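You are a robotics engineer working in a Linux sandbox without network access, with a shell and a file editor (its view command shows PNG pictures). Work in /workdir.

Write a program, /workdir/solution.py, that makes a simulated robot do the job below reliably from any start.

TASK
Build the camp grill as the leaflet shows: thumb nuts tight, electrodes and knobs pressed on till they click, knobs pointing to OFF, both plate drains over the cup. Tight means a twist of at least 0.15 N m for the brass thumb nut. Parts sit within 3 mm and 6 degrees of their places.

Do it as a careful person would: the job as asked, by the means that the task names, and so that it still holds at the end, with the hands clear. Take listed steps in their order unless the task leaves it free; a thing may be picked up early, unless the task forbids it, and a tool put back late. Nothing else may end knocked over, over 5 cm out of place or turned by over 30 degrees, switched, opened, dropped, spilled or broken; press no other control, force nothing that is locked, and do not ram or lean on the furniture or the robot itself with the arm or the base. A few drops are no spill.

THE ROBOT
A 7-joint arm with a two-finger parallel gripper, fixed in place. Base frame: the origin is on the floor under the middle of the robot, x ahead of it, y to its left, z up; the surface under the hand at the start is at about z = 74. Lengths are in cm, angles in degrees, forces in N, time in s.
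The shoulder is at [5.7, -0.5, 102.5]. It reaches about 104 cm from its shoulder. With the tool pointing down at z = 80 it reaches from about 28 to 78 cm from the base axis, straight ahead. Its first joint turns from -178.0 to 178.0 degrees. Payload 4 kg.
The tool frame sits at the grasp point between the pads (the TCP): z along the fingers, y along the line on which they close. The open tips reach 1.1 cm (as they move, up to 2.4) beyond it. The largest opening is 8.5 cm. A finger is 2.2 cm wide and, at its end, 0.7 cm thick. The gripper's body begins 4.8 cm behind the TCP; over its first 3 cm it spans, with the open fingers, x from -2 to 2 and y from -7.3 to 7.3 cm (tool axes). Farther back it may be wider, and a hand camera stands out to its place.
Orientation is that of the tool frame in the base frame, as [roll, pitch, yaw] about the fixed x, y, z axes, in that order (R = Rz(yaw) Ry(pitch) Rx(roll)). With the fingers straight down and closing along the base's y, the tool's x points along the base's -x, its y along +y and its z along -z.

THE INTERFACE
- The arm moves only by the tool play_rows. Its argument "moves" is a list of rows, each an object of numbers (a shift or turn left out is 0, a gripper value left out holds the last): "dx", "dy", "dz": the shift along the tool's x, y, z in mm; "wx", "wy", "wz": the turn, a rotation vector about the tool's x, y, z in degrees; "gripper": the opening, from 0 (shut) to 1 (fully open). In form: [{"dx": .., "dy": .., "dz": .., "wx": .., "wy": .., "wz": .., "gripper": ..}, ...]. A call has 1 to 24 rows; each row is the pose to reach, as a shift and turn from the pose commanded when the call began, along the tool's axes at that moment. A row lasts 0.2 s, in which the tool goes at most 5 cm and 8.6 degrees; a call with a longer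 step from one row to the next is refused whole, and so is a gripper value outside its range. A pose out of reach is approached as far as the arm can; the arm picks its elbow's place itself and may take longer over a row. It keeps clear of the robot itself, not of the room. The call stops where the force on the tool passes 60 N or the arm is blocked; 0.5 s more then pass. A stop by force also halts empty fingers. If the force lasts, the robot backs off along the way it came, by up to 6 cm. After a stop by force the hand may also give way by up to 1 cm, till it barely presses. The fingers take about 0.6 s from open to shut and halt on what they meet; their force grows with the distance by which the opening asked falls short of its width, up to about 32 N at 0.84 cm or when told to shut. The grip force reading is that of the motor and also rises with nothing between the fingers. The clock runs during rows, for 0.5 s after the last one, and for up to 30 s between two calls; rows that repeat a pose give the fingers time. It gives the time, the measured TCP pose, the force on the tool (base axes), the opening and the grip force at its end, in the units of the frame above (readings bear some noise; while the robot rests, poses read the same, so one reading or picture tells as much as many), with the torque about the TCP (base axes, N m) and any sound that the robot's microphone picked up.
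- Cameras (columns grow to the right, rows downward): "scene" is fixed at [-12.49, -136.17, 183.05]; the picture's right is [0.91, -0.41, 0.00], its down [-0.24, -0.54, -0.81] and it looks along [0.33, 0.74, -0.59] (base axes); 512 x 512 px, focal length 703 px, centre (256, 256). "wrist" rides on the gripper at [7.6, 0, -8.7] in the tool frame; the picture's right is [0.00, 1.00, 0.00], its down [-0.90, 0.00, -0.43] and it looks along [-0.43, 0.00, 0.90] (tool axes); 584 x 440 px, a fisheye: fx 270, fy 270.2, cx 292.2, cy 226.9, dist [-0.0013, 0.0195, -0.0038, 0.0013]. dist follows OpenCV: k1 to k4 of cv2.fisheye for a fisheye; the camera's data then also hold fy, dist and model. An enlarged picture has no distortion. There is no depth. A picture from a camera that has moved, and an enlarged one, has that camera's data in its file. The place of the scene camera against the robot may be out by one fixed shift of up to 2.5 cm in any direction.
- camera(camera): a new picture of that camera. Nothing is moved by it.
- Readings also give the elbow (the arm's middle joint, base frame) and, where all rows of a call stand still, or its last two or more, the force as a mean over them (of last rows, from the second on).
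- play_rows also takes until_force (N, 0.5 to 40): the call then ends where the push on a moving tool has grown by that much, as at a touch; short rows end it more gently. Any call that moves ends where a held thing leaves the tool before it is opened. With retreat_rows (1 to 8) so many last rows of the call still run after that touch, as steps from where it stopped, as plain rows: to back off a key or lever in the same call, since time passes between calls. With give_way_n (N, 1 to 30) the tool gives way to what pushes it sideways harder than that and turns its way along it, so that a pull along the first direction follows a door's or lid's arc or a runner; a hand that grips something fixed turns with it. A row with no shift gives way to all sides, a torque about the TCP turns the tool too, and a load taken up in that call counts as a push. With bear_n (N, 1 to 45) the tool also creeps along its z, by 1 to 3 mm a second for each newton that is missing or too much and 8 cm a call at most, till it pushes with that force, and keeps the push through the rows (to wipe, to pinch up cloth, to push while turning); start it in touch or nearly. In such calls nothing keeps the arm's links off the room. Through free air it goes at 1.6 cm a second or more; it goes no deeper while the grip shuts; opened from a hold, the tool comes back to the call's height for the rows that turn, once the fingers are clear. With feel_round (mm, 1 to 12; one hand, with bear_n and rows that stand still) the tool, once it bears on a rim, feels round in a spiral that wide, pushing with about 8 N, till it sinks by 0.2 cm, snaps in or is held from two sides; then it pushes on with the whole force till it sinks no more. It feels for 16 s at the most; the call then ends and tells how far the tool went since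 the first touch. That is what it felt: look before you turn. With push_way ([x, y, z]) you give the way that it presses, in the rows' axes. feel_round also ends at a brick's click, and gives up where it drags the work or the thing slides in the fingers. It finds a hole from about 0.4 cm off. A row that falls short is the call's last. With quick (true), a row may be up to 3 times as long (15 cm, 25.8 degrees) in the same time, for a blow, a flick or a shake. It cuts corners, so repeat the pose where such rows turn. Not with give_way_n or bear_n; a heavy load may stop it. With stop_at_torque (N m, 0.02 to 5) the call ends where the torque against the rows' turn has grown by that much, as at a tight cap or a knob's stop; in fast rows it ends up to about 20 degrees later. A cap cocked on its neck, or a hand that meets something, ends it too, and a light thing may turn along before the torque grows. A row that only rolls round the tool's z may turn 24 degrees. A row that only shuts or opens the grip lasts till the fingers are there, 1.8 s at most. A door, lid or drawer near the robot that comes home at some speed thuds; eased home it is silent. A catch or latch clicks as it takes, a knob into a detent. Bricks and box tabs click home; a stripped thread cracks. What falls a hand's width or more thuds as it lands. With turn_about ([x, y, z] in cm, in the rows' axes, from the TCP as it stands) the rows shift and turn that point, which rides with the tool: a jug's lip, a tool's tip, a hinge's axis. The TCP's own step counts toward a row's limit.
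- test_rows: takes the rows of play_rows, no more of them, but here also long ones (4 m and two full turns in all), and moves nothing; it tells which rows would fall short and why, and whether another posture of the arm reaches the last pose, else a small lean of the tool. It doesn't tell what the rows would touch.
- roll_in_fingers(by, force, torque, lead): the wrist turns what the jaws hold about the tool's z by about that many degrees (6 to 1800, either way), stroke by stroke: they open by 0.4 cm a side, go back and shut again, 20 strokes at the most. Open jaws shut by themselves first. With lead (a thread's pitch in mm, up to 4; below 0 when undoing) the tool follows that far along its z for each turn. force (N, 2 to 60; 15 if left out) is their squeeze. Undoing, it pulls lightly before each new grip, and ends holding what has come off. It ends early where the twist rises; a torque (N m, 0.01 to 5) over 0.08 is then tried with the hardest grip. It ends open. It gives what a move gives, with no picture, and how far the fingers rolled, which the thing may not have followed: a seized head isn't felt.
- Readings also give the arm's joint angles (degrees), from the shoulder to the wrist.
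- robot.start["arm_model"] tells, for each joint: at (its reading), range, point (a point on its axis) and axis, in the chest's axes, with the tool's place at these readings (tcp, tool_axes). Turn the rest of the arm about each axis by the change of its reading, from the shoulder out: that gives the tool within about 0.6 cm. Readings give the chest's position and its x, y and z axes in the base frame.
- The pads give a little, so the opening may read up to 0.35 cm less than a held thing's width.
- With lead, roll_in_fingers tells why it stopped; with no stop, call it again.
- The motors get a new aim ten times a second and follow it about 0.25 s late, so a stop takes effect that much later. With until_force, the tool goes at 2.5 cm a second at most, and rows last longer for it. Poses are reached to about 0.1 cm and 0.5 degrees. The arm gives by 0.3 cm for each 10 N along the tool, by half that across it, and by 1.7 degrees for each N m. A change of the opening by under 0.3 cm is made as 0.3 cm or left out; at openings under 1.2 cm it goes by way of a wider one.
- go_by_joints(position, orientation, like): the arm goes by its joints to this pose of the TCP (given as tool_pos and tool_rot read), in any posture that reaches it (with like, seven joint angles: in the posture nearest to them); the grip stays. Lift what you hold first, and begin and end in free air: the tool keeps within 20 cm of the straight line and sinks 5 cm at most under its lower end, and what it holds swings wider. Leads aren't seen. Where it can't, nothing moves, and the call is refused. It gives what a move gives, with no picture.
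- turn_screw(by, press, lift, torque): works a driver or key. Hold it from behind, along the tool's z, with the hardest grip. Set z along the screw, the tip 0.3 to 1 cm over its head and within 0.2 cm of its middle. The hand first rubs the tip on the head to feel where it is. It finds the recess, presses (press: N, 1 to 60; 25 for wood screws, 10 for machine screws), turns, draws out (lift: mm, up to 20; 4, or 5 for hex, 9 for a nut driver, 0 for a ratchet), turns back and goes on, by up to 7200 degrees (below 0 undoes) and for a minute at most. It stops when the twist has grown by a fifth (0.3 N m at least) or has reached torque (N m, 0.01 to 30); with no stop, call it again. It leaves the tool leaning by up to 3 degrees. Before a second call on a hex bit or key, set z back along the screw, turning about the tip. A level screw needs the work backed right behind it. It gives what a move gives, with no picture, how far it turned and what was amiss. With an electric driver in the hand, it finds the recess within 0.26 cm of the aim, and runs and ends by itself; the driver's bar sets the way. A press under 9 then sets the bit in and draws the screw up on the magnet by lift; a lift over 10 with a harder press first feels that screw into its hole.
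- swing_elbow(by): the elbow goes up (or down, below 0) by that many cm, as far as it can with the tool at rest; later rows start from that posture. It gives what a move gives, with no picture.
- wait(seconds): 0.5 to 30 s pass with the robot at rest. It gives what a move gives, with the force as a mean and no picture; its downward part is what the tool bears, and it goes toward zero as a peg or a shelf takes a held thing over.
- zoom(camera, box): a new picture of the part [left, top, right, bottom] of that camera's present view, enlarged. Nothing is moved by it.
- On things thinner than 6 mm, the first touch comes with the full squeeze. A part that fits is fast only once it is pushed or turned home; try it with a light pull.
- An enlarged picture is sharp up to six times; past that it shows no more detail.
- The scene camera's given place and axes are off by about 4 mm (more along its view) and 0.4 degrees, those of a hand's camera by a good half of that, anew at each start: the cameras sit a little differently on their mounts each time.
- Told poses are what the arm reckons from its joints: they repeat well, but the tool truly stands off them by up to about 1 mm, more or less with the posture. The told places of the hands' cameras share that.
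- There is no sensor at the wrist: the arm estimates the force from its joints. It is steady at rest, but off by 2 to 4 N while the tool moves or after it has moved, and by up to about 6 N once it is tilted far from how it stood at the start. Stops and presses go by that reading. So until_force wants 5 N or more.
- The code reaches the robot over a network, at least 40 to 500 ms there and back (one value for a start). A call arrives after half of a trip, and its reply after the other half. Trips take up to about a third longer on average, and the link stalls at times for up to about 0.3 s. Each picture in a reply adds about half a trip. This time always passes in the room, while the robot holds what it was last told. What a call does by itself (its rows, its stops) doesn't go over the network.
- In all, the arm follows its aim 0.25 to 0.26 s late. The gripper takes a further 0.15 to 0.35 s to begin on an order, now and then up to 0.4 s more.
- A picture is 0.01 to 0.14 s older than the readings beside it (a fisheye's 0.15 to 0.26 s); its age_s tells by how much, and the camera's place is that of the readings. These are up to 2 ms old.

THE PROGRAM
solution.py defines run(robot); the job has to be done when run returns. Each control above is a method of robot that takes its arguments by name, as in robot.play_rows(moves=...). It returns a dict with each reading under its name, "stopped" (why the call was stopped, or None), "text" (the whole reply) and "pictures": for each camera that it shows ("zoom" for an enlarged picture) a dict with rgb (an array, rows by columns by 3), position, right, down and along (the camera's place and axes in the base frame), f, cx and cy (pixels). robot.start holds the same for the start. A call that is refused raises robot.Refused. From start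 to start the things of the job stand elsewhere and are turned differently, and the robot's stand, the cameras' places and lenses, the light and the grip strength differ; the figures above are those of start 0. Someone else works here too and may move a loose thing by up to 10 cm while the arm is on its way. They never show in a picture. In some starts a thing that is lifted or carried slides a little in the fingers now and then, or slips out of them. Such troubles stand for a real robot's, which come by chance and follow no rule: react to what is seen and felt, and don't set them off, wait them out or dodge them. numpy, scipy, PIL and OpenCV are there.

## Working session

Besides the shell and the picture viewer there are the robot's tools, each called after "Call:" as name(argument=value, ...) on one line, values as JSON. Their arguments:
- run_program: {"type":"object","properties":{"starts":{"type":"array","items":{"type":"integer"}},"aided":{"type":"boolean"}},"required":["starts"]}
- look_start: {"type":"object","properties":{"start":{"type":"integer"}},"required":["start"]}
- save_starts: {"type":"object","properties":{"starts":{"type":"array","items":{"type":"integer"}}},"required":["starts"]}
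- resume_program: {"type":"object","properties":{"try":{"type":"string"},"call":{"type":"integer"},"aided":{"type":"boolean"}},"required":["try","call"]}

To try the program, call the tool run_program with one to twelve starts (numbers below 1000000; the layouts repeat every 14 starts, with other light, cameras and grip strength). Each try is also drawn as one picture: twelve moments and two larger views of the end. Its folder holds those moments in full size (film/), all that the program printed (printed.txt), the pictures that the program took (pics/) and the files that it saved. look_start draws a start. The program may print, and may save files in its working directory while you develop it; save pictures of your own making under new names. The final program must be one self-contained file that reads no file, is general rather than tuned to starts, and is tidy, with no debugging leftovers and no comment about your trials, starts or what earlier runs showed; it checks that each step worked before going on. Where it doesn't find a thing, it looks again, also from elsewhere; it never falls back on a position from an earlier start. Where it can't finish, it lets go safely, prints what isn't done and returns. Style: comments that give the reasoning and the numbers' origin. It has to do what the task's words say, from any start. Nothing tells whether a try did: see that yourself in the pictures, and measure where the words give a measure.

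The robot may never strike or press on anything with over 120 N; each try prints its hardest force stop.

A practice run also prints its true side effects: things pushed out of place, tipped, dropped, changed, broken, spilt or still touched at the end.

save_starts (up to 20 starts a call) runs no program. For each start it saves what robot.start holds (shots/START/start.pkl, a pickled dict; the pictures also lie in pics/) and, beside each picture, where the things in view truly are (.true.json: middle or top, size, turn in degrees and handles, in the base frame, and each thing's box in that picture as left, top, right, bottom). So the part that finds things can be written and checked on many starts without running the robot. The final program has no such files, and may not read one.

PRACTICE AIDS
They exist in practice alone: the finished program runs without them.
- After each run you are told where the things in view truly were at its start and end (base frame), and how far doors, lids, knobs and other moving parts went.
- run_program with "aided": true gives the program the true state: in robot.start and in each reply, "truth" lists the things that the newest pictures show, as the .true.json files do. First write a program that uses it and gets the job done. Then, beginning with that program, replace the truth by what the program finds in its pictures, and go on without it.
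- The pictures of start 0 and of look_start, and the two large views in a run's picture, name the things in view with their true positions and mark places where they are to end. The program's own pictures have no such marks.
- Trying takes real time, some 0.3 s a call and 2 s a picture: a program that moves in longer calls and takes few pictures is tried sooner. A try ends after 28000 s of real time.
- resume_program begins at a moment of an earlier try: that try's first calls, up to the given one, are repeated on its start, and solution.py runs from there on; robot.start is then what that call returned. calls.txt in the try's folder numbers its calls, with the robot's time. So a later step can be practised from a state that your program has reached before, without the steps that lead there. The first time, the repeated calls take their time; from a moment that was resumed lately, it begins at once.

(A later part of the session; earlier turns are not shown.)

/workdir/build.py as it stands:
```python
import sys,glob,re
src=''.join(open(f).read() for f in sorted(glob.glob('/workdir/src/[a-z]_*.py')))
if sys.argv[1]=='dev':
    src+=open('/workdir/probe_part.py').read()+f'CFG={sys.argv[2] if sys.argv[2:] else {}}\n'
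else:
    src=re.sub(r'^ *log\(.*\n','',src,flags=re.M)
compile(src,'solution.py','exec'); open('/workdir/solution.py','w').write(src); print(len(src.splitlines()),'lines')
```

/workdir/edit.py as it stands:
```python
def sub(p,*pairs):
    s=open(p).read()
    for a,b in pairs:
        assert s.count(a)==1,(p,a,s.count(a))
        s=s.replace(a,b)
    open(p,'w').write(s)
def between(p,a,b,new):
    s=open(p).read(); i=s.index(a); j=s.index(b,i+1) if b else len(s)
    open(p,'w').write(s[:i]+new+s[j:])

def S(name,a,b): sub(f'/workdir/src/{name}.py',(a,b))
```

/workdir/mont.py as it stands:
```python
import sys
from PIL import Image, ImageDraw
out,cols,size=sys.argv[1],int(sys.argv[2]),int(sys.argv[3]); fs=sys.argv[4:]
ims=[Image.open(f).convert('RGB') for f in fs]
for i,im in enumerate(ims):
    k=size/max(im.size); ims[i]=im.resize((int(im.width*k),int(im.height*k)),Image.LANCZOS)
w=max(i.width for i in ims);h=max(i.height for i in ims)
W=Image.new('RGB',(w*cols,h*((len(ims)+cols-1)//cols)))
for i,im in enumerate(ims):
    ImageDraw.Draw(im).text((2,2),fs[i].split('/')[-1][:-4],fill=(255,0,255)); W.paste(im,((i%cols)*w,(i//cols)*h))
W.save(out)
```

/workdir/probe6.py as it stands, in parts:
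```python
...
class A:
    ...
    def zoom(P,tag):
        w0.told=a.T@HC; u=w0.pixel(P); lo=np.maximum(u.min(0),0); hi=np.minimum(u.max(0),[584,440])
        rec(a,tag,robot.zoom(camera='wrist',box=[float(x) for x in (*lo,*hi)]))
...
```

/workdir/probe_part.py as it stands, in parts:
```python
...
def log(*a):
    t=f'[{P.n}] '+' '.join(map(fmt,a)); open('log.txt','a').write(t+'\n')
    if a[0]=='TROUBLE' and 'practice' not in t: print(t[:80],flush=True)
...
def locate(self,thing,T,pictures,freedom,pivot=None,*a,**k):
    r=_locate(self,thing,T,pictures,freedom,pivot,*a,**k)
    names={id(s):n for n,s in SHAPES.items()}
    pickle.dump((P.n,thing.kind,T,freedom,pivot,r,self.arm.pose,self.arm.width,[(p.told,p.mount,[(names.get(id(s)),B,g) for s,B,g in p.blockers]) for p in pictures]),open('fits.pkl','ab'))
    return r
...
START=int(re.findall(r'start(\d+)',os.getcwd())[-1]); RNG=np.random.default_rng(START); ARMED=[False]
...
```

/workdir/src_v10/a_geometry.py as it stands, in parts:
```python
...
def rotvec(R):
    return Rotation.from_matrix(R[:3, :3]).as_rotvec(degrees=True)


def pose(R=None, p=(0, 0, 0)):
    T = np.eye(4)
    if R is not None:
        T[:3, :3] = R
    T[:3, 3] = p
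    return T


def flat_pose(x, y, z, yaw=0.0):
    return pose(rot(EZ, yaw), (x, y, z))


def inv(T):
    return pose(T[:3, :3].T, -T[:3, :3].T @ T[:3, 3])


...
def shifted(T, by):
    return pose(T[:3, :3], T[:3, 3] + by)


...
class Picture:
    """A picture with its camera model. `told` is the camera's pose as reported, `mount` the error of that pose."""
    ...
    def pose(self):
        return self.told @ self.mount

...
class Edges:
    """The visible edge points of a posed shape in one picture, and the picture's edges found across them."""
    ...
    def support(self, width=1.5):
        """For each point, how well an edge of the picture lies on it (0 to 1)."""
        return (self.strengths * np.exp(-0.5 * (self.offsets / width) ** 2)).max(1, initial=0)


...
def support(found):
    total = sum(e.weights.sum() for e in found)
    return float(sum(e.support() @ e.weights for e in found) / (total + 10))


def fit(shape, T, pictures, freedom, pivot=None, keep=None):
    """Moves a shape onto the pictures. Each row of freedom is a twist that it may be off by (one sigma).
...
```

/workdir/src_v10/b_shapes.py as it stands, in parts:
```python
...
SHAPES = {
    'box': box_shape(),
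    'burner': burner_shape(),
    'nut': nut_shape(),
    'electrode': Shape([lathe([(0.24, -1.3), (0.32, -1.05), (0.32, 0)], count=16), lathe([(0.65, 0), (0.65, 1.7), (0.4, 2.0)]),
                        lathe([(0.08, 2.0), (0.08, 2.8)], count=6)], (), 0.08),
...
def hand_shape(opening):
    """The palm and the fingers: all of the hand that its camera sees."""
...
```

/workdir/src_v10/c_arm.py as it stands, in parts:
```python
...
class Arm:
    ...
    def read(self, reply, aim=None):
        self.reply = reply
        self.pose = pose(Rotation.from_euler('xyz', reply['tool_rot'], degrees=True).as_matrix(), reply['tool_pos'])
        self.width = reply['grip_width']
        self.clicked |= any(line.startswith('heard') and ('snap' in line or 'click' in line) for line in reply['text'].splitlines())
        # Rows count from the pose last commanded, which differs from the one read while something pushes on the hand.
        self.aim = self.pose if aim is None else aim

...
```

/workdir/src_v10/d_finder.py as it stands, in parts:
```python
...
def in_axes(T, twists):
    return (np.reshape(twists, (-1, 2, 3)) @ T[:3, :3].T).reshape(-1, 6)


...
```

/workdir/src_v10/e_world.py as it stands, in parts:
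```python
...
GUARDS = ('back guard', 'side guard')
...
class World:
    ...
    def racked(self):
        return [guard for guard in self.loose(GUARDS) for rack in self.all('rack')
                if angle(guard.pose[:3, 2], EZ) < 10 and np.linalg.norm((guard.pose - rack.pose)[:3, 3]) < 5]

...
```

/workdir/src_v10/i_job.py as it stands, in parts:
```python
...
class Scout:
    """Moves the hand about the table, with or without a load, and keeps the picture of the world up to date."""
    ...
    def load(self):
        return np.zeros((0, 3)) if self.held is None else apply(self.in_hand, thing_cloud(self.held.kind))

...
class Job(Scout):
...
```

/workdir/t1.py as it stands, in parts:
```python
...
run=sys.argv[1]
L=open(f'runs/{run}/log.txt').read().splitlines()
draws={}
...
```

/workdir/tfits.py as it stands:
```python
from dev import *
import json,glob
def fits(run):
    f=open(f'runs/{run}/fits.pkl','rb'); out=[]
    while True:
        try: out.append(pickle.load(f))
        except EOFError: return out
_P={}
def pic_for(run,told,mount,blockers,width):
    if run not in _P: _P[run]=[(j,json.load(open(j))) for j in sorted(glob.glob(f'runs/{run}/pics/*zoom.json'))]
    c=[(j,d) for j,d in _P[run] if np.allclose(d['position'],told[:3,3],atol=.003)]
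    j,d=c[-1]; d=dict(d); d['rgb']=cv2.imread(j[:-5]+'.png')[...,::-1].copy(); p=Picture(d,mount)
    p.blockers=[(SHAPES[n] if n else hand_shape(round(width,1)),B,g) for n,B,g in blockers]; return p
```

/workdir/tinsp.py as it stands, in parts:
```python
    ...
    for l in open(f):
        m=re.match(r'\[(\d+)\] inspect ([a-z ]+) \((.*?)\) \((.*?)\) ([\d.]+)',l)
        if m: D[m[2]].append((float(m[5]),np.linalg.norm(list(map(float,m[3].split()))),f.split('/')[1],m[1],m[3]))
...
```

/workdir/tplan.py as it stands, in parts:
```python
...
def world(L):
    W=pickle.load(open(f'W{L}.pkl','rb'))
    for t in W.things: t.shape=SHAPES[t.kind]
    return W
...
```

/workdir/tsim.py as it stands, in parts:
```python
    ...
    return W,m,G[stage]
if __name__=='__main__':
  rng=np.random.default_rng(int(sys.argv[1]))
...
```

```bash
cd /workdir && cat > tinsp2.py <<'E'
from tfits import *
import re,time
def pic2(run,told,mount,blockers,width):
    if run not in _P: _P[run]=[(j,json.load(open(j))) for j in sorted(glob.glob(f'runs/{run}/pics/*zoom.json'))]
    c=min(_P[run],key=lambda x: np.linalg.norm(np.subtract(x[1]['position'],told[:3,3]))+5*np.linalg.norm(np.subtract(x[1]['along'],told[:3,2]))) 
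    return c
import tfits; _P=tfits._P
def pics_for(run,n,ps,width):
    if run not in _P: _P[run]=[(j,json.load(open(j))) for j in sorted(glob.glob(f'runs/{run}/pics/*zoom.json'))]
    out=[]
    for told,mount,bl in ps:
        c=[(j,d) for j,d in _P[run] if np.linalg.norm(np.subtract(d['position'],told[:3,3]))<.5 and np.linalg.norm(np.subtract(d['along'],told[:3,2]))<.01 and -1<=int(j.split('/')[-1].split('_')[0])-n+4<=200]
        j,d=min(c,key=lambda x:(abs(int(x[0].split('/')[-1].split('_')[0])-n)))
        d=dict(d); d['rgb']=cv2.imread(j[:-5]+'.png')[...,::-1].copy(); p=Picture(d,mount); p.told=told
        p.blockers=[(SHAPES[k] if k else hand_shape(round(width,1)),B,g) for k,B,g in bl]; out.append(p)
    return out
if __name__=='__main__':
  for run in sys.argv[1:]:
    L=open(f'runs/{run}/log.txt').read(); ins={int(a) for a in re.findall(r'\[(\d+)\] inspect',L)}; seen=set()
    for n,kind,T,freedom,pivot,r,hand,width,ps in fits(run):
        S=SHAPES[kind]
        if n not in ins or n in seen or S.radius<4: continue
        seen.add(n)
        try: P=pics_for(run,n,ps,width)
        except Exception as e: print('x',n,kind,e); continue
        t0=time.time(); U,s=fit(S,T,P,freedom); way=T[:3,np.ptp(S.corners,axis=0).argmax()]*(1,1,0)
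        alt=[fit(S,shifted(T,by*way),P,freedom) for by in (-3,-1.5,1.5,3)]
        V,v=max(alt,key=lambda x:x[1]); far=[x[1] for x in alt if np.linalg.norm((x[0]-U)[:3,3])>.3]
        print(run[4:],n,kind,'was %.2f now %.2f best alt %.2f d %.2f far %.2f t %.1f'%(r[1],s,v,np.linalg.norm((V-U)[:3,3]),max(far,default=0),time.time()-t0),'<<<' if v>s and np.linalg.norm((V-U)[:3,3])>.1 else '',flush=True)
E
python3 tinsp2.py 050_start112 049_start98 046_start85 050_start104 2>&1 | tail -60
```

```text
start112 30 burner was 0.65 now 0.65 best alt 0.38 d 1.39 far 0.38 t 0.3 
start112 49 burner was 0.65 now 0.65 best alt 0.42 d 1.33 far 0.42 t 0.3 
start112 282 tent was 0.78 now 0.78 best alt 0.61 d 0.95 far 0.61 t 0.3 
start112 302 tent was 0.74 now 0.74 best alt 0.50 d 1.42 far 0.50 t 0.3 
start112 381 ribbed plate was 0.66 now 0.66 best alt 0.53 d 1.42 far 0.53 t 0.4 
start112 404 flat plate was 0.71 now 0.71 best alt 0.55 d 0.81 far 0.55 t 0.4 
start112 426 back guard was 0.71 now 0.71 best alt 0.71 d 0.00 far 0.59 t 0.4 
start112 448 side guard was 0.54 now 0.54 best alt 0.54 d 0.00 far 0.31 t 0.4 
start112 480 side guard was 0.73 now 0.73 best alt 0.73 d 0.00 far 0.51 t 0.4 
start98 30 burner was 0.75 now 0.75 best alt 0.42 d 1.30 far 0.42 t 0.4 
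start98 49 burner was 0.73 now 0.73 best alt 0.48 d 1.44 far 0.48 t 0.3 
start98 292 tent was 0.77 now 0.77 best alt 0.51 d 1.31 far 0.51 t 0.3 
start98 312 tent was 0.77 now 0.77 best alt 0.55 d 1.15 far 0.55 t 0.3 
start98 394 ribbed plate was 0.73 now 0.73 best alt 0.60 d 1.38 far 0.60 t 0.4 
start98 417 flat plate was 0.74 now 0.74 best alt 0.42 d 1.60 far 0.42 t 0.4 
start98 439 back guard was 0.77 now 0.77 best alt 0.77 d 0.00 far 0.55 t 0.4 
start98 470 side guard was 0.76 now 0.76 best alt 0.76 d 0.00 far 0.61 t 0.3 
start98 623 side guard was 0.50 now 0.50 best alt 0.50 d 0.00 far 0.37 t 0.4 
start85 33 burner was 0.65 now 0.65 best alt 0.38 d 1.34 far 0.38 t 0.3 
start85 50 burner was 0.68 now 0.68 best alt 0.40 d 1.32 far 0.40 t 0.3 
start85 321 tent was 0.83 now 0.83 best alt 0.64 d 3.04 far 0.64 t 0.3 
start85 341 tent was 0.71 now 0.71 best alt 0.54 d 0.82 far 0.54 t 0.3 
start85 436 flat plate was 0.72 now 0.72 best alt 0.45 d 1.10 far 0.45 t 0.4 
start85 457 ribbed plate was 0.65 now 0.65 best alt 0.54 d 1.33 far 0.54 t 0.6 
start85 482 back guard was 0.78 now 0.78 best alt 0.76 d 0.47 far 0.76 t 0.4 
start85 504 side guard was 0.70 now 0.70 best alt 0.70 d 0.00 far 0.56 t 0.3 
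start85 527 side guard was 0.55 now 0.55 best alt 0.57 d 0.25 far 0.45 t 0.5 <<<
start85 548 side guard was 0.81 now 0.81 best alt 0.81 d 0.00 far 0.51 t 0.3 
start104 31 burner was 0.63 now 0.63 best alt 0.39 d 1.41 far 0.39 t 0.3 
start104 50 burner was 0.59 now 0.59 best alt 0.28 d 1.48 far 0.28 t 0.3 
start104 332 tent was 0.82 now 0.82 best alt 0.68 d 1.35 far 0.68 t 0.3 
start104 350 tent was 0.84 now 0.84 best alt 0.70 d 1.55 far 0.70 t 0.3 
start104 433 flat plate was 0.61 now 0.61 best alt 0.35 d 2.16 far 0.35 t 0.4 
start104 456 ribbed plate was 0.50 now 0.50 best alt 0.39 d 1.43 far 0.39 t 0.4 
start104 459 ribbed plate was 0.55 now 0.55 best alt 0.48 d 0.90 far 0.48 t 0.4 
start104 483 back guard was 0.74 now 0.74 best alt 0.74 d 0.00 far 0.51 t 0.4 
start104 516 side guard was 0.74 now 0.55 best alt 0.60 d 0.16 far 0.36 t 0.3 <<<
start104 538 side guard was 0.78 now 0.78 best alt 0.79 d 0.00 far 0.47 t 0.3 
```

```bash
cd /workdir && cat > tchk.py <<'E'
from tinsp2 import *
import os
out=[]
for run in [os.path.basename(d) for d in sorted(glob.glob('runs/049_*')+glob.glob('runs/050_*')+glob.glob('runs/046_*'))]:
    L=open(f'runs/{run}/log.txt').read(); ins={int(a) for a in re.findall(r'\[(\d+)\] check (?:back|side) guard',L)}; seen=set()
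    for n,kind,T,freedom,pivot,r,hand,width,ps in fits(run):
        if n not in ins or n in seen or 'guard' not in kind: continue
        seen.add(n); S=SHAPES[kind]
        try: P=pics_for(run,n,ps,width)
        except Exception as e: print('x',run,n,kind,e); continue
        each=[support([Edges(S,r[0],p,0,900)]) for p in P]
        W,w=fit(S,T,P,in_axes(T,np.diag([.8,.2,.8,3,15,2]))); d=inv(T)@W
        out.append((each[1],each[0],r[1],w,rotvec(d)[1],d[0,3],d[2,3],run,n,kind))
print(len(out))
for o in sorted(out)[:12]: print(*['%.2f'%x if isinstance(x,float) else x for x in o])
print('wide better:'); 
for o in sorted(out,key=lambda o:o[2]-o[3])[:6]: print(*['%.2f'%x if isinstance(x,float) else x for x in o])
print(np.percentile([o[0] for o in out],[0,1,5,50]))
E
python3 tchk.py
```

```text
177
0.00 0.11 0.82 0.73 0.10 -0.01 0.21 050_start110 651 side guard
0.00 0.18 0.91 0.74 1.45 0.05 -0.06 050_start113 548 side guard
0.00 0.20 0.75 0.76 0.05 0.11 0.05 049_start91 608 side guard
0.01 0.12 0.87 0.75 0.64 -0.28 0.06 050_start112 476 side guard
0.01 0.06 0.83 0.54 -0.48 0.03 0.08 050_start105 697 side guard
0.01 0.20 0.85 0.75 -0.15 -0.00 0.48 050_start108 464 back guard
0.01 0.10 0.83 0.73 -0.01 0.06 -0.05 050_start104 512 back guard
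0.01 0.15 0.88 0.78 -0.19 0.17 0.14 049_start93 485 back guard
0.01 0.19 0.89 0.79 0.42 -0.07 -0.01 046_start79 537 side guard
0.01 0.08 0.87 0.79 -0.44 0.21 0.16 050_start107 519 side guard
0.01 0.09 0.88 0.74 -0.11 0.15 0.01 050_start105 645 back guard
0.01 0.08 0.80 0.71 0.02 -0.07 0.06 050_start102 520 side guard
wide better:
0.86 0.56 0.68 0.89 0.11 0.04 0.03 046_start85 523 side guard
0.11 0.44 0.80 0.85 0.20 -0.09 0.16 050_start111 737 side guard
0.80 0.60 0.68 0.72 -0.16 0.03 0.09 050_start105 615 back guard
0.81 0.78 0.81 0.84 0.49 -0.08 0.08 046_start89 636 side guard
0.03 0.09 0.79 0.81 -0.22 0.08 0.04 049_start98 667 side guard
0.00 0.20 0.75 0.76 0.05 0.11 0.05 049_start91 608 side guard
[0.004 0.005 0.01  0.749]
```

```bash
cd /workdir && python3 - <<'E'
s=open('tinsp2.py').read()
a=s.index("    for told,mount,bl in ps:"); b=s.index("        d=dict(d)")
s=s[:a]+'''    calls=[int(l.split()[0]) for l in open(f'runs/{run}/calls.txt') if l.split()[-1]=='zoom']
    Z=sorted(_P[run],key=lambda x:int(x[0].split('/')[-1].split('_')[0])); Z=[z for c,z in zip(calls,Z) if c<=n]
    for told,mount,bl in ps:
        j,d=[(j,d) for j,d in Z if np.linalg.norm(np.subtract(d['position'],told[:3,3]))<.6 and np.linalg.norm(np.subtract(d['along'],told[:3,2]))<.01][-1]
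'''+s[b:]
open('tinsp2.py','w').write(s)
E
python3 tchk.py
```

```text
177
0.64 0.82 0.79 0.79 -0.13 0.28 0.08 046_start86 514 side guard
0.65 0.78 0.75 0.74 -0.09 0.18 0.10 049_start91 608 side guard
0.65 0.71 0.72 0.72 -0.13 0.23 0.11 050_start104 534 side guard
0.67 0.86 0.81 0.81 -0.17 -0.06 0.03 050_start103 519 back guard
0.70 0.78 0.78 0.78 0.16 0.15 0.05 049_start91 599 side guard
0.70 0.82 0.80 0.80 -0.02 0.08 -0.01 046_start88 510 side guard
0.70 0.83 0.80 0.80 0.08 -0.02 0.04 046_start87 451 back guard
0.70 0.87 0.83 0.83 0.10 0.10 -0.06 049_start92 500 back guard
0.71 0.84 0.81 0.81 -0.05 -0.13 -0.01 050_start105 667 side guard
0.71 0.68 0.72 0.63 -0.23 -0.04 0.65 050_start102 550 side guard
0.71 0.72 0.74 0.58 0.51 -0.06 0.00 050_start102 541 side guard
0.72 0.75 0.76 0.76 -0.30 0.25 0.07 050_start105 688 side guard
wide better:
0.86 0.56 0.68 0.89 0.11 0.04 0.03 046_start85 523 side guard
0.80 0.60 0.68 0.72 -0.16 0.03 0.09 050_start105 615 back guard
0.81 0.78 0.81 0.84 0.49 -0.08 0.08 046_start89 636 side guard
0.81 0.88 0.88 0.89 0.17 0.02 0.14 046_start88 488 back guard
0.79 0.79 0.82 0.84 0.18 -0.02 0.00 050_start110 651 side guard
0.80 0.81 0.83 0.84 0.20 0.07 0.03 050_start106 518 side guard
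[0.645 0.651 0.707 0.801]
```

```bash
cd /workdir && cat > e10.py <<'E'
from edit import *
S('i_job',"""        log('fits', [shown for _, shown in fits], signs)
""","""        log('fits', [shown for _, shown in fits], signs)
        # Long edges fit anywhere along their length, so a long thing is also tried further on either way, in steps that a fit can bridge.
        way = T[:3, np.ptp(thing.shape.corners, axis=0).argmax()] * (1, 1, 0)
        slid = [self.locate(thing, shifted(T, by * way), pictures, freedom) for by in (-3.6, -2.4, -1.2, 1.2, 2.4, 3.6) if thing.shape.radius > 4]
        T, shown = max([(T, shown)] + [x for x in slid if x[1] > shown + 0.04], key=lambda x: x[1])
""")
S('i_job',"""        log('check', thing.kind, (inv(goal) @ T)[:3, 3], rotvec(inv(goal) @ T), shown)
        if shown < 0.22:
""","""        log('check', thing.kind, (inv(goal) @ T)[:3, 3], rotvec(inv(goal) @ T), shown, support([Edges(thing.shape, T, pictures[-1], 0)]))
        # Edge on, a guard that has tipped over in its own plane looks much the same; from its side, a true fit shows 0.6 of its edges.
        if shown < 0.22 or thing.kind in GUARDS and support([Edges(thing.shape, T, pictures[-1], 0)]) < 0.38:
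""")
E
PYTHONPATH=.:$PYTHONPATH python3 e10.py && cat >> probe_part.py <<'E'
_inspect=Scout.inspect; BIAS={}
def inspect(self,thing):
    chance=CFG.get(START,CFG.get('*',((),'')))[1]
    first='guard' in thing.kind and thing in self.world.racked() and id(thing) not in BIAS
    if first and 'I' in chance: thing.pose=thing.pose@flat_pose(RNG.choice([-1,1])*RNG.uniform(1.8,3.5),0,0); log('BIAS before')
    _inspect(self,thing)
    if first and 'O' in chance: BIAS[id(thing)]=1; self.bias=RNG.choice([-1,1])*RNG.uniform(1.5,2.6)
    elif first: BIAS[id(thing)]=1
Scout.inspect=inspect
_close=Job.close_on
def close_on(self,thing,grasp,*a):
    b=getattr(self,'bias',0); self.bias=0; self.blind=bool(b)
    if b: thing.pose=thing.pose@flat_pose(b,0,0); log('BIAS',b)
    _close(self,thing,grasp,*a)
Job.close_on=close_on
_weigh=Job.weigh_up
def weigh_up(self,picture,*a):
    before=self.in_hand; _weigh(self,picture,*a)
    if getattr(self,'blind',0):
        d=(self.in_hand-before)[:3,3]; self.in_hand=shifted(self.in_hand,-0.6*d*(1,0,1))
Job.weigh_up=weigh_up
E
python3 build.py dev "{22:('89','IO'),20:('89','IO'),'*':('89','IO')}" && python3 lint.py
```

```text
2746 lines
unused top []
unread attrs {'blind', 'bias'}
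unused local run 2715 ['TRIES']
  shadows run ['P', 'TRIES']
  shadows _find_peaks ['line']
  shadows read ['line']
unused local lambda 1778 ['tool']
undefined []
max len 372 over 140: 49 over 150: 14
1249 """Finely spaced poses from start to goal: up, round the robot and down, as low and as direct as is clear.
1299 walls = [((-s * 7.4, 0.6, 1.9), 90, 0), ((s * 7.4, 0.6, 1.9), 90, 6)] + [((0, 9.35, 1.9), 0, 10)] * (s > 0)  # ribs run up to the back wall
1815 """What it costs to slide the guard through each of these places; all is allowed at some price, since it has to start where it lies."""
2512 back = -0.8 * start[:3, 1] * (stand.kind == 'rack')  # the fingers come down short of the guard, which leans
2559 """Carries out an action on parts of these kinds; after a mishap it frees the hand, looks again and starts afresh."""
```

Call:
run_program(starts=[22,20,16,24], aided=true)

```text
start 22: the program ran to its end; ended at 664 s after 286 calls; force stops 0; side effects: none; picture: runs/052_start22/film.png
truly, at the start (base frame, cm): green fire box middle [49.9, -1.1, 77.7], turned -92.0 degrees; burner tube middle [47.3, 30.2, 74.9], turned -171.0 degrees; heat tent middle [37.0, -29.8, 75.1], turned -24.0 degrees; flat cooking plate middle [60.8, 27.7, 75.3], turned 177.0 degrees; burner tube middle [38.9, 30.8, 75.5], turned -172.0 degrees; heat tent middle [49.6, -53.5, 75.1], turned 178.0 degrees; ribbed cooking plate middle [53.1, -30.8, 75.3], turned -88.0 degrees; side wind guard middle [52.5, 48.2, 78.6], turned 0.0 degrees; side wind guard middle [52.5, 44.7, 78.6], turned 0.0 degrees; back wind guard middle [52.5, 41.2, 78.6], turned 0.0 degrees; drip cup middle [54.0, 57.2, 75.8], turned -93.0 degrees; brass thumb nut middle [69.2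, -26.5, 75.0], turned -17.0 degrees; spark electrode middle [62.0, -47.2, 74.6], turned 179.0 degrees; grey gas knob middle [67.5, -36.4, 75.4], turned 92.0 degrees; brass thumb nut middle [80.9, -39.7, 75.0], turned 101.0 degrees; spark electrode middle [66.2, -12.7, 74.6], turned -150.0 degrees
truly, at the end (base frame, cm): green fire box middle [49.9, -1.1, 77.7], turned -92.0 degrees; burner tube middle [47.3, 30.2, 74.9], turned -171.0 degrees; heat tent middle [37.0, -29.8, 75.1], turned -24.0 degrees; flat cooking plate middle [52.0, 6.6, 82.1], turned -92.0 degrees; burner tube middle [38.9, 30.8, 75.5], turned -172.0 degrees; heat tent middle [49.6, -53.5, 75.1], turned 178.0 degrees; ribbed cooking plate middle [51.5, -8.8, 82.1], turned -92.0 degrees; side wind guard middle [51.9, -17.2, 82.0], turned -2.0 degrees; side wind guard middle [52.7, 14.9, 82.0], turned -2.0 degrees; back wind guard middle [61.9, -1.5, 82.0], turned 88.0 degrees; drip cup middle [54.0, 57.2, 75.8], turned -93.0 degrees; brass thumb nut middle [69.2, -26.5, 75.0], turned -17.0 degrees; spark electrode middle [62.0, -47.2, 74.6], turned 179.0 degrees; grey gas knob middle [67.5, -36.4, 75.4], turned 92.0 degrees; brass thumb nut middle [80.9, -39.7, 75.0], turned 101.0 degrees; spark electrode middle [66.2, -12.7, 74.6], turned -150.0 degrees
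[211] TROUBLE the side guard has not stayed in its place t 497.30 z 92.25 F (1.3
calls 286 real 884 cpu 65

start 20: the program ran to its end; ended at 675 s after 261 calls; force stops 0; side effects: none; picture: runs/052_start20/film.png
truly, at the start (base frame, cm): green fire box middle [48.6, -6.6, 77.7], turned -90.0 degrees; burner tube middle [72.0, 14.6, 74.9], turned 1.0 degrees; heat tent middle [41.4, -28.9, 75.1], turned -90.0 degrees; flat cooking plate middle [58.8, 19.7, 75.3], turned -93.0 degrees; burner tube middle [44.7, 20.0, 75.5], turned 180.0 degrees; heat tent middle [41.2, -35.5, 75.1], turned -90.0 degrees; ribbed cooking plate middle [70.9, -41.3, 75.3], turned -95.0 degrees; side wind guard middle [59.8, 38.4, 78.6], turned -5.0 degrees; side wind guard middle [59.5, 34.9, 78.6], turned -5.0 degrees; back wind guard middle [59.3, 31.4, 78.6], turned -5.0 degrees; drip cup middle [45.4, 44.8, 75.8], turned -128.0 degrees; brass thumb nut middle [58.8, -58.4, 75.0], turned -111.0 degrees; spark electrode middle [43.2, -42.0, 74.6], turned 95.0 degrees; grey gas knob middle [36.0, -42.5, 75.4], turned 76.0 degrees; brass thumb nut middle [55.4, -34.9, 75.0], turned -167.0 degrees; spark electrode middle [46.4, -54.6, 74.6], turned -79.0 degrees
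truly, at the end (base frame, cm): green fire box middle [48.6, -6.6, 77.7], turned -90.0 degrees; burner tube middle [72.0, 14.6, 74.9], turned 1.0 degrees; heat tent middle [41.4, -28.9, 75.1], turned -90.0 degrees; flat cooking plate middle [50.4, 1.1, 82.1], turned -90.0 degrees; burner tube middle [44.7, 20.0, 75.5], turned 180.0 degrees; heat tent middle [41.2, -35.5, 75.1], turned -90.0 degrees; ribbed cooking plate middle [50.5, -14.3, 82.1], turned -90.0 degrees; side wind guard middle [59.8, 38.4, 78.6], turned -5.0 degrees; side wind guard middle [59.5, 34.9, 78.6], turned -5.0 degrees; back wind guard middle [60.4, -8.9, 81.3], turned -93.0 degrees; drip cup middle [45.4, 44.8, 75.8], turned -128.0 degrees; brass thumb nut middle [58.8, -58.4, 75.0], turned -111.0 degrees; spark electrode middle [43.2, -42.0, 74.6], turned 95.0 degrees; grey gas knob middle [36.0, -42.5, 75.4], turned 76.0 degrees; brass thumb nut middle [55.4, -34.9, 75.0], turned -167.0 degrees; spark electrode middle [46.4, -54.6, 74.6], turned -79.0 degrees
[106] TROUBLE the fingers missed the back guard t 252.70 z 85.85 F (-2.00 -0.50 
[114] TROUBLE the back guard is not where it was t 266.70 z 95.22 F (-0.70 -0.80
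[250] TROUBLE the hand cannot get at the back guard t 645.90 z 89.62 F (-1.50 -0
[258] TROUBLE the hand cannot get at the back guard t 661.70 z 89.50 F (-0.30 -0
GAVE UP wind guards in their clips the hand cannot get at the back guard
calls 261 real 845 cpu 131

start 16: the program ran to its end; ended at 641 s after 348 calls; force stops 0; side effects: none; picture: runs/052_start16/film.png
truly, at the start (base frame, cm): green fire box middle [48.1, 9.2, 77.7], turned -87.0 degrees; burner tube middle [32.4, 37.8, 75.5], turned 172.0 degrees; heat tent middle [33.8, -17.6, 75.1], turned -120.0 degrees; flat cooking plate middle [53.7, 36.7, 75.3], turned -93.0 degrees; burner tube middle [37.4, 37.1, 75.5], turned 172.0 degrees; heat tent middle [36.6, -30.8, 75.1], turned -179.0 degrees; ribbed cooking plate middle [52.7, -20.1, 75.3], turned -94.0 degrees; side wind guard middle [47.5, 57.6, 78.6], turned 25.0 degrees; side wind guard middle [49.0, 54.5, 78.6], turned 25.0 degrees; back wind guard middle [50.5, 51.3, 78.6], turned 25.0 degrees; drip cup middle [34.0, 62.1, 75.8], turned 105.0 degrees; brass thumb nut middle [74.5, -16.5, 75.0], turned -91.0 degrees; spark electrode middle [77.7, -11.1, 74.6], turned 10.0 degrees; grey gas knob middle [56.5, -35.8, 75.4], turned -132.0 degrees; brass thumb nut middle [66.0, -38.3, 75.0], turned -32.0 degrees; spark electrode middle [29.4, -33.1, 74.6], turned 81.0 degrees
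truly, at the end (base frame, cm): green fire box middle [48.1, 9.2, 77.7], turned -87.0 degrees; burner tube middle [32.4, 37.8, 75.5], turned 172.0 degrees; heat tent middle [33.8, -17.6, 75.1], turned -120.0 degrees; flat cooking plate middle [49.5, 17.1, 82.1], turned -86.0 degrees; burner tube middle [37.4, 37.1, 75.5], turned 172.0 degrees; heat tent middle [36.6, -30.8, 75.1], turned -179.0 degrees; ribbed cooking plate middle [50.5, 1.7, 82.1], turned -86.0 degrees; side wind guard middle [49.6, 25.3, 82.0], turned 4.0 degrees; side wind guard middle [51.6, -6.7, 82.0], turned 3.0 degrees; back wind guard middle [60.0, 9.9, 82.0], turned 94.0 degrees; drip cup middle [34.0, 62.1, 75.8], turned 105.0 degrees; brass thumb nut middle [74.5, -16.5, 75.0], turned -91.0 degrees; spark electrode middle [77.7, -11.1, 74.6], turned 10.0 degrees; grey gas knob middle [56.5, -35.8, 75.4], turned -132.0 degrees; brass thumb nut middle [66.0, -38.3, 75.0], turned -32.0 degrees; spark electrode middle [29.4, -33.1, 74.6], turned 81.0 degrees
[242] TROUBLE the side guard does not go into its place t 449.10 z 90.75 F (-0.3
[321] TROUBLE the side guard has not stayed in its place t 592.60 z 92.42 F (0.0
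calls 348 real 890 cpu 73

start 24: the program ran to its end; ended at 712 s after 386 calls; force stops 0; side effects: none; picture: runs/052_start24/film.png
truly, at the start (base frame, cm): green fire box middle [46.6, 3.7, 77.7], turned -85.0 degrees; burner tube middle [28.4, 12.5, 74.9], turned 1.0 degrees; heat tent middle [32.3, -21.3, 75.1], turned 173.0 degrees; flat cooking plate middle [50.7, 33.9, 75.3], turned 79.0 degrees; burner tube middle [33.8, 30.0, 75.5], turned -175.0 degrees; heat tent middle [38.5, -49.4, 75.1], turned -72.0 degrees; ribbed cooking plate middle [49.6, -24.2, 75.3], turned -96.0 degrees; side wind guard middle [47.8, 55.6, 78.6], turned 4.0 degrees; side wind guard middle [48.1, 52.2, 78.6], turned 4.0 degrees; back wind guard middle [48.4, 48.7, 78.6], turned 4.0 degrees; drip cup middle [31.5, 45.8, 75.8], turned -162.0 degrees; brass thumb nut middle [64.2, -19.2, 75.0], turned 47.0 degrees; spark electrode middle [34.1, -31.1, 74.6], turned 173.0 degrees; grey gas knob middle [30.0, -37.7, 75.4], turned -145.0 degrees; brass thumb nut middle [69.3, -34.0, 75.0], turned -68.0 degrees; spark electrode middle [73.2, -37.9, 74.6], turned 180.0 degrees
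truly, at the end (base frame, cm): green fire box middle [46.6, 3.7, 77.7], turned -85.0 degrees; burner tube middle [28.4, 12.5, 74.9], turned 1.0 degrees; heat tent middle [32.3, -21.3, 75.1], turned 173.0 degrees; flat cooking plate middle [47.8, 11.6, 82.1], turned -85.0 degrees; burner tube middle [33.8, 30.0, 75.5], turned -175.0 degrees; heat tent middle [38.5, -49.4, 75.1], turned -72.0 degrees; ribbed cooking plate middle [49.2, -3.8, 82.1], turned -85.0 degrees; side wind guard middle [47.7, 19.8, 82.0], turned -175.0 degrees; side wind guard middle [50.3, -11.9, 82.0], turned 5.0 degrees; back wind guard middle [58.6, 4.7, 82.0], turned 95.0 degrees; drip cup middle [31.5, 45.8, 75.8], turned -162.0 degrees; brass thumb nut middle [64.2, -19.2, 75.0], turned 47.0 degrees; spark electrode middle [34.1, -31.1, 74.6], turned 173.0 degrees; grey gas knob middle [30.0, -37.7, 75.4], turned -145.0 degrees; brass thumb nut middle [69.3, -34.0, 75.0], turned -68.0 degrees; spark electrode middle [73.2, -37.9, 74.6], turned 180.0 degrees
[170] TROUBLE the back guard does not go into its place t 332.30 z 90.61 F (-1.0
calls 386 real 1016 cpu 73
```

```bash
cd /workdir && grep -h -A2 "BIAS before" runs/052_*/log.txt | grep inspect | cut -c1-110; echo; sed -n '/== wind/,$p' runs/052_start20/log.txt | cut -c1-170 | head -90
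```

```text
[78] inspect back guard (-2.20 -1.23 0.01) (-3.08 -1.48 0.02) 0.78
[151] inspect side guard (-2.46 -1.38 0.01) (-3.17 -1.51 0.11) 0.75
[292] inspect side guard (3.04 1.23 0.01) (-3.37 -1.60 0.16) 0.86
[73] inspect back guard (-2.69 0.02 0.01) (-3.31 0.26 0.02) 0.69
[73] inspect back guard (-2.15 -0.32 0.01) (-3.15 0.02 0.17) 0.73
[161] inspect side guard (2.53 -0.31 0.01) (-3.21 0.01 -0.04) 0.67
[250] inspect side guard (3.17 -0.31 0.01) (-3.23 0.02 0.25) 0.82
[77] inspect back guard (2.58 0.04 0.01) (-3.23 -0.25 -0.05) 0.77
[212] inspect side guard (2.85 0.05 0.01) (-4.28 -0.32 0.17) 0.84
[281] inspect side guard (1.88 -0.12 0.01) (-4.85 -0.39 0.31) 0.68

[69] == wind guards in their clips 3
[69] take back guard (0) (30.49 61.90 83.03 0.00 0.00 -35.06) -> (-6.84 55.01 86.43 0.00 0.00 -82.68)
[70] BIAS before
[73] fits (0.43) (1)
[73] inspect back guard (-2.69 0.02 0.01) (-3.31 0.26 0.02) 0.69
[73] BIAS -1.63
[75] down -0.03 (0.00 0.02 -0.03)
[76] width 0.29 25.20
[83] in hand (0.63 -0.00 -0.16) (-0.01 0.38 -0.02) 0.76 0.00
[83] sight (-0.02 -0.08 0.06) -0.01 0.55
[84] aim (0 0) (0.04 -0.04 4.39) (0.22 -0.39 -0.29)
[90] landed 0.39 (0.01 0.08) t 216.80 z 86.79 F (-0.70 0.10 -1.80) Tz -0.10 w 0.29  S
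[97] sight (-0.07 0.02 -0.02) 0.12 0.52
[97] check back guard (1.60 -1.07 -1.35) (-3.97 -25.24 -1.93) 0.65 0.50
[97]   TRUE ((back (2.40 11.80) 26)) meant ((0.00 1.00 0.00) (0.00 0.00 1.00))
[97] take back guard (4) (-8.14 54.69 85.90 14.25 4.84 95.45) -> (-3.13 54.67 86.56 -39.92 -2.51 -86.40)
[103] fits (0.79) (1)
[103] inspect back guard (-0.00 0.17 -0.16) (-0.00 -0.40 0.18) 0.79
[105] down 0.05 (0.01 -0.00 0.05)
[106] width 0.68 29.90
[106] TROUBLE the fingers missed the back guard t 252.70 z 85.85 F (-2.00 -0.50 1.30) Tz -0.14 w 0.68  
[114]   truth (((60.40 -8.90 81.30) 26)) cpu 3.69
[114] examine back guard 0.02 (60.14 -6.20 79.89) (0.31 0.08 -0.20) tilt 23.92
[114] TROUBLE the back guard is not where it was t 266.70 z 95.22 F (-0.70 -0.80 -0.20) Tz -0.08 w 8.50  
[122]   truth (((60.40 -8.90 81.30) 26)) cpu 6.41
[122] wide back guard (59.83 -6.29) 0.00 (42.04 1.13 81.05)
[122] wide back guard (59.83 -6.29) 0.00 (42.04 1.13 81.05)
[122] wide back guard (59.83 -6.29) 0.00 (42.06 1.01 81.08)
[122] wide back guard (59.83 -6.29) 0.00 (60.36 -8.24 75.86)
[122] wide back guard (59.83 -6.29) 0.00 (60.31 -3.67 73.54)
[122] wide back guard (59.83 -6.29) 0.00 (60.40 -5.23 76.87)
[122] wide back guard (59.83 -6.29) 0.00 (60.29 -7.27 76.99)
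[122] wide back guard (59.83 -6.29) 0.00 (60.03 -3.94 74.86)
[122] wide back guard (59.83 -6.29) -0.00 (40.11 1.07 78.78)
[122] wide back guard (59.83 -6.29) -0.00 (42.00 0.90 81.11)
[122] wide back guard (59.83 -6.29) -0.05 (40.68 -3.42 78.99)
[140] found back guard (77.31 59.78) -0.15 0.26
[140] found back guard (67.47 59.21) 40.32 0.09
[147]   truth () cpu 3.93
[147] examine back guard 0.25 (73.16 63.52 75.84) (-4.15 3.54 -2.74) tilt 58.85
[153]   truth () cpu 3.77
[153] examine back guard 0.24 (70.62 63.82 75.20) (-2.54 0.30 -0.64) tilt 67.65
[156] drawn 0.00 (44.65 89.25 77.94 0.00 -40.00 0.00) (-6.00 -10.39 0.00) (0.00 0.00 0.00) got (-5.55 -9.43 -0.58) (7.64 -4.96 1.79) t 364.80 z 76.38 F (1.10 8.10 14.70) 
[164]   truth () cpu 4.87
[164] examine back guard 0.26 (59.00 64.02 74.33) (-8.90 4.78 -0.71) tilt 80.87
[167] drawn 0.00 (50.57 79.53 76.79 -0.07 -20.00 -0.19) (-6.00 -10.39 0.00) (0.00 0.00 0.00) got (-1.93 -0.79 -0.28) (11.35 -7.08 3.71) t 396.80 z 75.51 F (-2.50 0.50 -0.
[174]   truth () cpu 4.07
[174] examine back guard 0.27 (56.11 64.08 73.79) (-1.91 0.25 -0.85) tilt 87.06
[177] drawn 0.00 (56.22 78.65 76.65 -1.48 -19.95 -94.24) (-6.00 -10.39 0.00) (0.00 0.00 0.00) got (-3.41 -3.92 -1.31) (8.41 -5.95 0.91) t 428.50 z 74.34 F (-1.00 1.00 -0.
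[184]   truth () cpu 5.23
[184] examine back guard 0.29 (54.00 63.97 74.50) (-0.51 1.67 1.11) tilt 78.30
[189] drawn 0.00 (53.12 79.13 77.21 0.00 -20.00 120.00) (-6.00 -10.39 0.00) (0.00 0.00 0.00) got (-2.45 -2.32 -1.24) (9.68 -4.92 2.74) t 466.20 z 74.96 F (-1.60 2.40 -0.4
[197]   truth () cpu 3.52
[197] examine back guard 0.31 (49.46 64.03 73.89) (-3.37 1.06 -0.09) tilt 87.39
[200] drawn 0.00 (57.85 77.11 76.80 -0.70 -19.99 -2.01) (-6.00 -10.39 0.00) (0.00 0.00 0.00) got (-2.93 -3.72 -2.04) (7.78 -6.19 1.48) t 499.20 z 73.70 F (-1.70 1.60 -0.8
[207]   truth () cpu 4.99
[207] examine back guard 0.29 (57.00 64.01 74.38) (8.89 1.68 1.44) tilt 78.87
[210] drawn 0.00 (51.46 81.01 77.11 0.00 -20.00 90.00) (0.00 -12.00 0.00) (0.00 0.00 0.00) got (-0.04 -2.03 -1.53) (9.53 -4.67 2.18) t 531.00 z 74.55 F (-2.30 2.80 -2.00)
[217]   truth () cpu 3.73
[217] examine back guard 0.27 (57.11 63.94 74.63) (0.07 0.79 0.92) tilt 75.70
[220] drawn 0.00 (52.47 79.82 77.35 -0.38 -20.00 88.91) (-6.00 -10.39 0.00) (0.00 0.00 0.00) got (-2.17 -2.24 -1.17) (9.83 -5.76 1.25) t 563.20 z 75.08 F (-1.50 0.90 -1.4
[227]   truth () cpu 3.33
[227] examine back guard 0.31 (54.40 64.02 74.18) (-1.70 1.03 -0.06) tilt 83.50
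[231] drawn 0.00 (52.92 79.41 77.01 -0.00 -20.00 120.00) (0.00 -12.00 0.00) (0.00 0.00 0.00) got (-0.08 -2.06 -1.73) (9.34 -3.97 2.36) t 597.20 z 74.25 F (-1.70 1.30 -0.2
[239]   truth () cpu 3.80
[239] examine back guard 0.31 (53.74 63.99 74.41) (-0.67 0.83 1.00) tilt 79.11
[243] drawn 0.00 (55.62 76.72 77.06 -0.82 -19.98 -92.34) (6.00 -10.39 0.00) (0.00 0.00 0.00) got (1.37 -1.86 -1.83) (6.85 4.49 -4.27) t 634.10 z 74.15 F (-0.70 1.20 -0.40
[250]   truth () cpu 3.92
[250] examine back guard 0.27 (53.56 64.02 74.38) (-0.81 1.01 1.01) tilt 78.25
[250] TROUBLE the hand cannot get at the back guard t 645.90 z 89.62 F (-1.50 -0.20 -0.50) Tz -0.10 w 8.53  
[258]   truth () cpu 3.57
[258] examine back guard 0.30 (53.35 63.97 74.43) (-0.21 -0.05 0.05) tilt 79.11
[258] TROUBLE the hand cannot get at the back guard t 661.70 z 89.50 F (-0.30 -0.10 -1.90) Tz -0.06 w 8.53  
[258] GAVE UP wind guards in their clips the hand cannot get at the back guard
```

View /workdir/runs/052_start20/film.png

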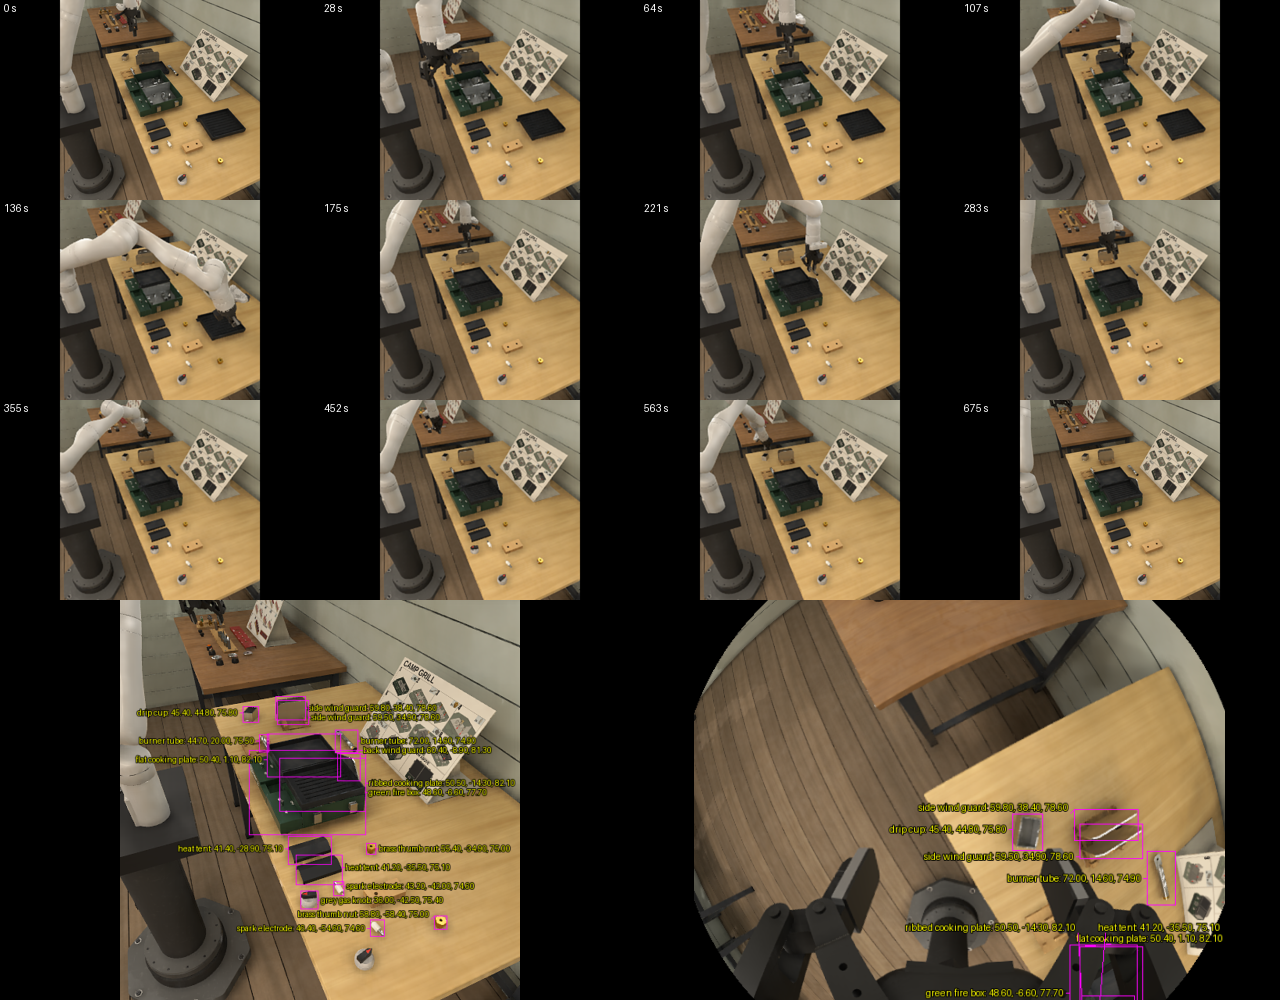

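```bash
cd /workdir && ls runs/052_start20 | grep -E "^(o009[0-9]|o010[0-9]|s0114|s0147|s0164)" | tr '\n' ' '; python3 mont.py pics/m.jpg 4 460 runs/052_start20/o0097_[3-8]*guard*.jpg runs/052_start20/o0103_[12]*.jpg; python3 - <<'E'
import cv2,numpy as np
a=[cv2.imread('/workdir/pics/m.jpg')]+[cv2.imread(f'/workdir/runs/052_start20/{n}') for n in ('s0114_close.jpg','s0164_close.jpg')]
w=max(i.shape[1] for i in a); cv2.imwrite('/workdir/pics/m.jpg',np.concatenate([np.pad(i,((0,0),(0,w-i.shape[1]),(0,0))) for i in a]))
E
```

```text
o0097_1_x.jpg o0097_2_x.jpg o0097_3_box.jpg o0097_4_backguard.jpg o0097_5_backguard.jpg o0097_6_backguard.jpg o0097_7_backguard.jpg o0103_1_backguard.jpg o0103_2_backguard.jpg o0103_3_backguard.jpg o0103_4_backguard.jpg o0103_5_backguard.jpg o0103_6_backguard.jpg o0103_7_backguard.jpg o0103_8_backguard.jpg s0114_close.jpg s0147_close.jpg s0164_wide.jpg [ WARN:0@0.020] global loadsave.cpp:275 findDecoder imread_('/workdir/runs/052_start20/s0164_close.jpg'): can't open/read file: check file path/integrity
Traceback (most recent call last):
  File "<stdin>", line 3, in <module>
  File "<stdin>", line 3, in <genexpr>
AttributeError: 'NoneType' object has no attribute 'shape'
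```

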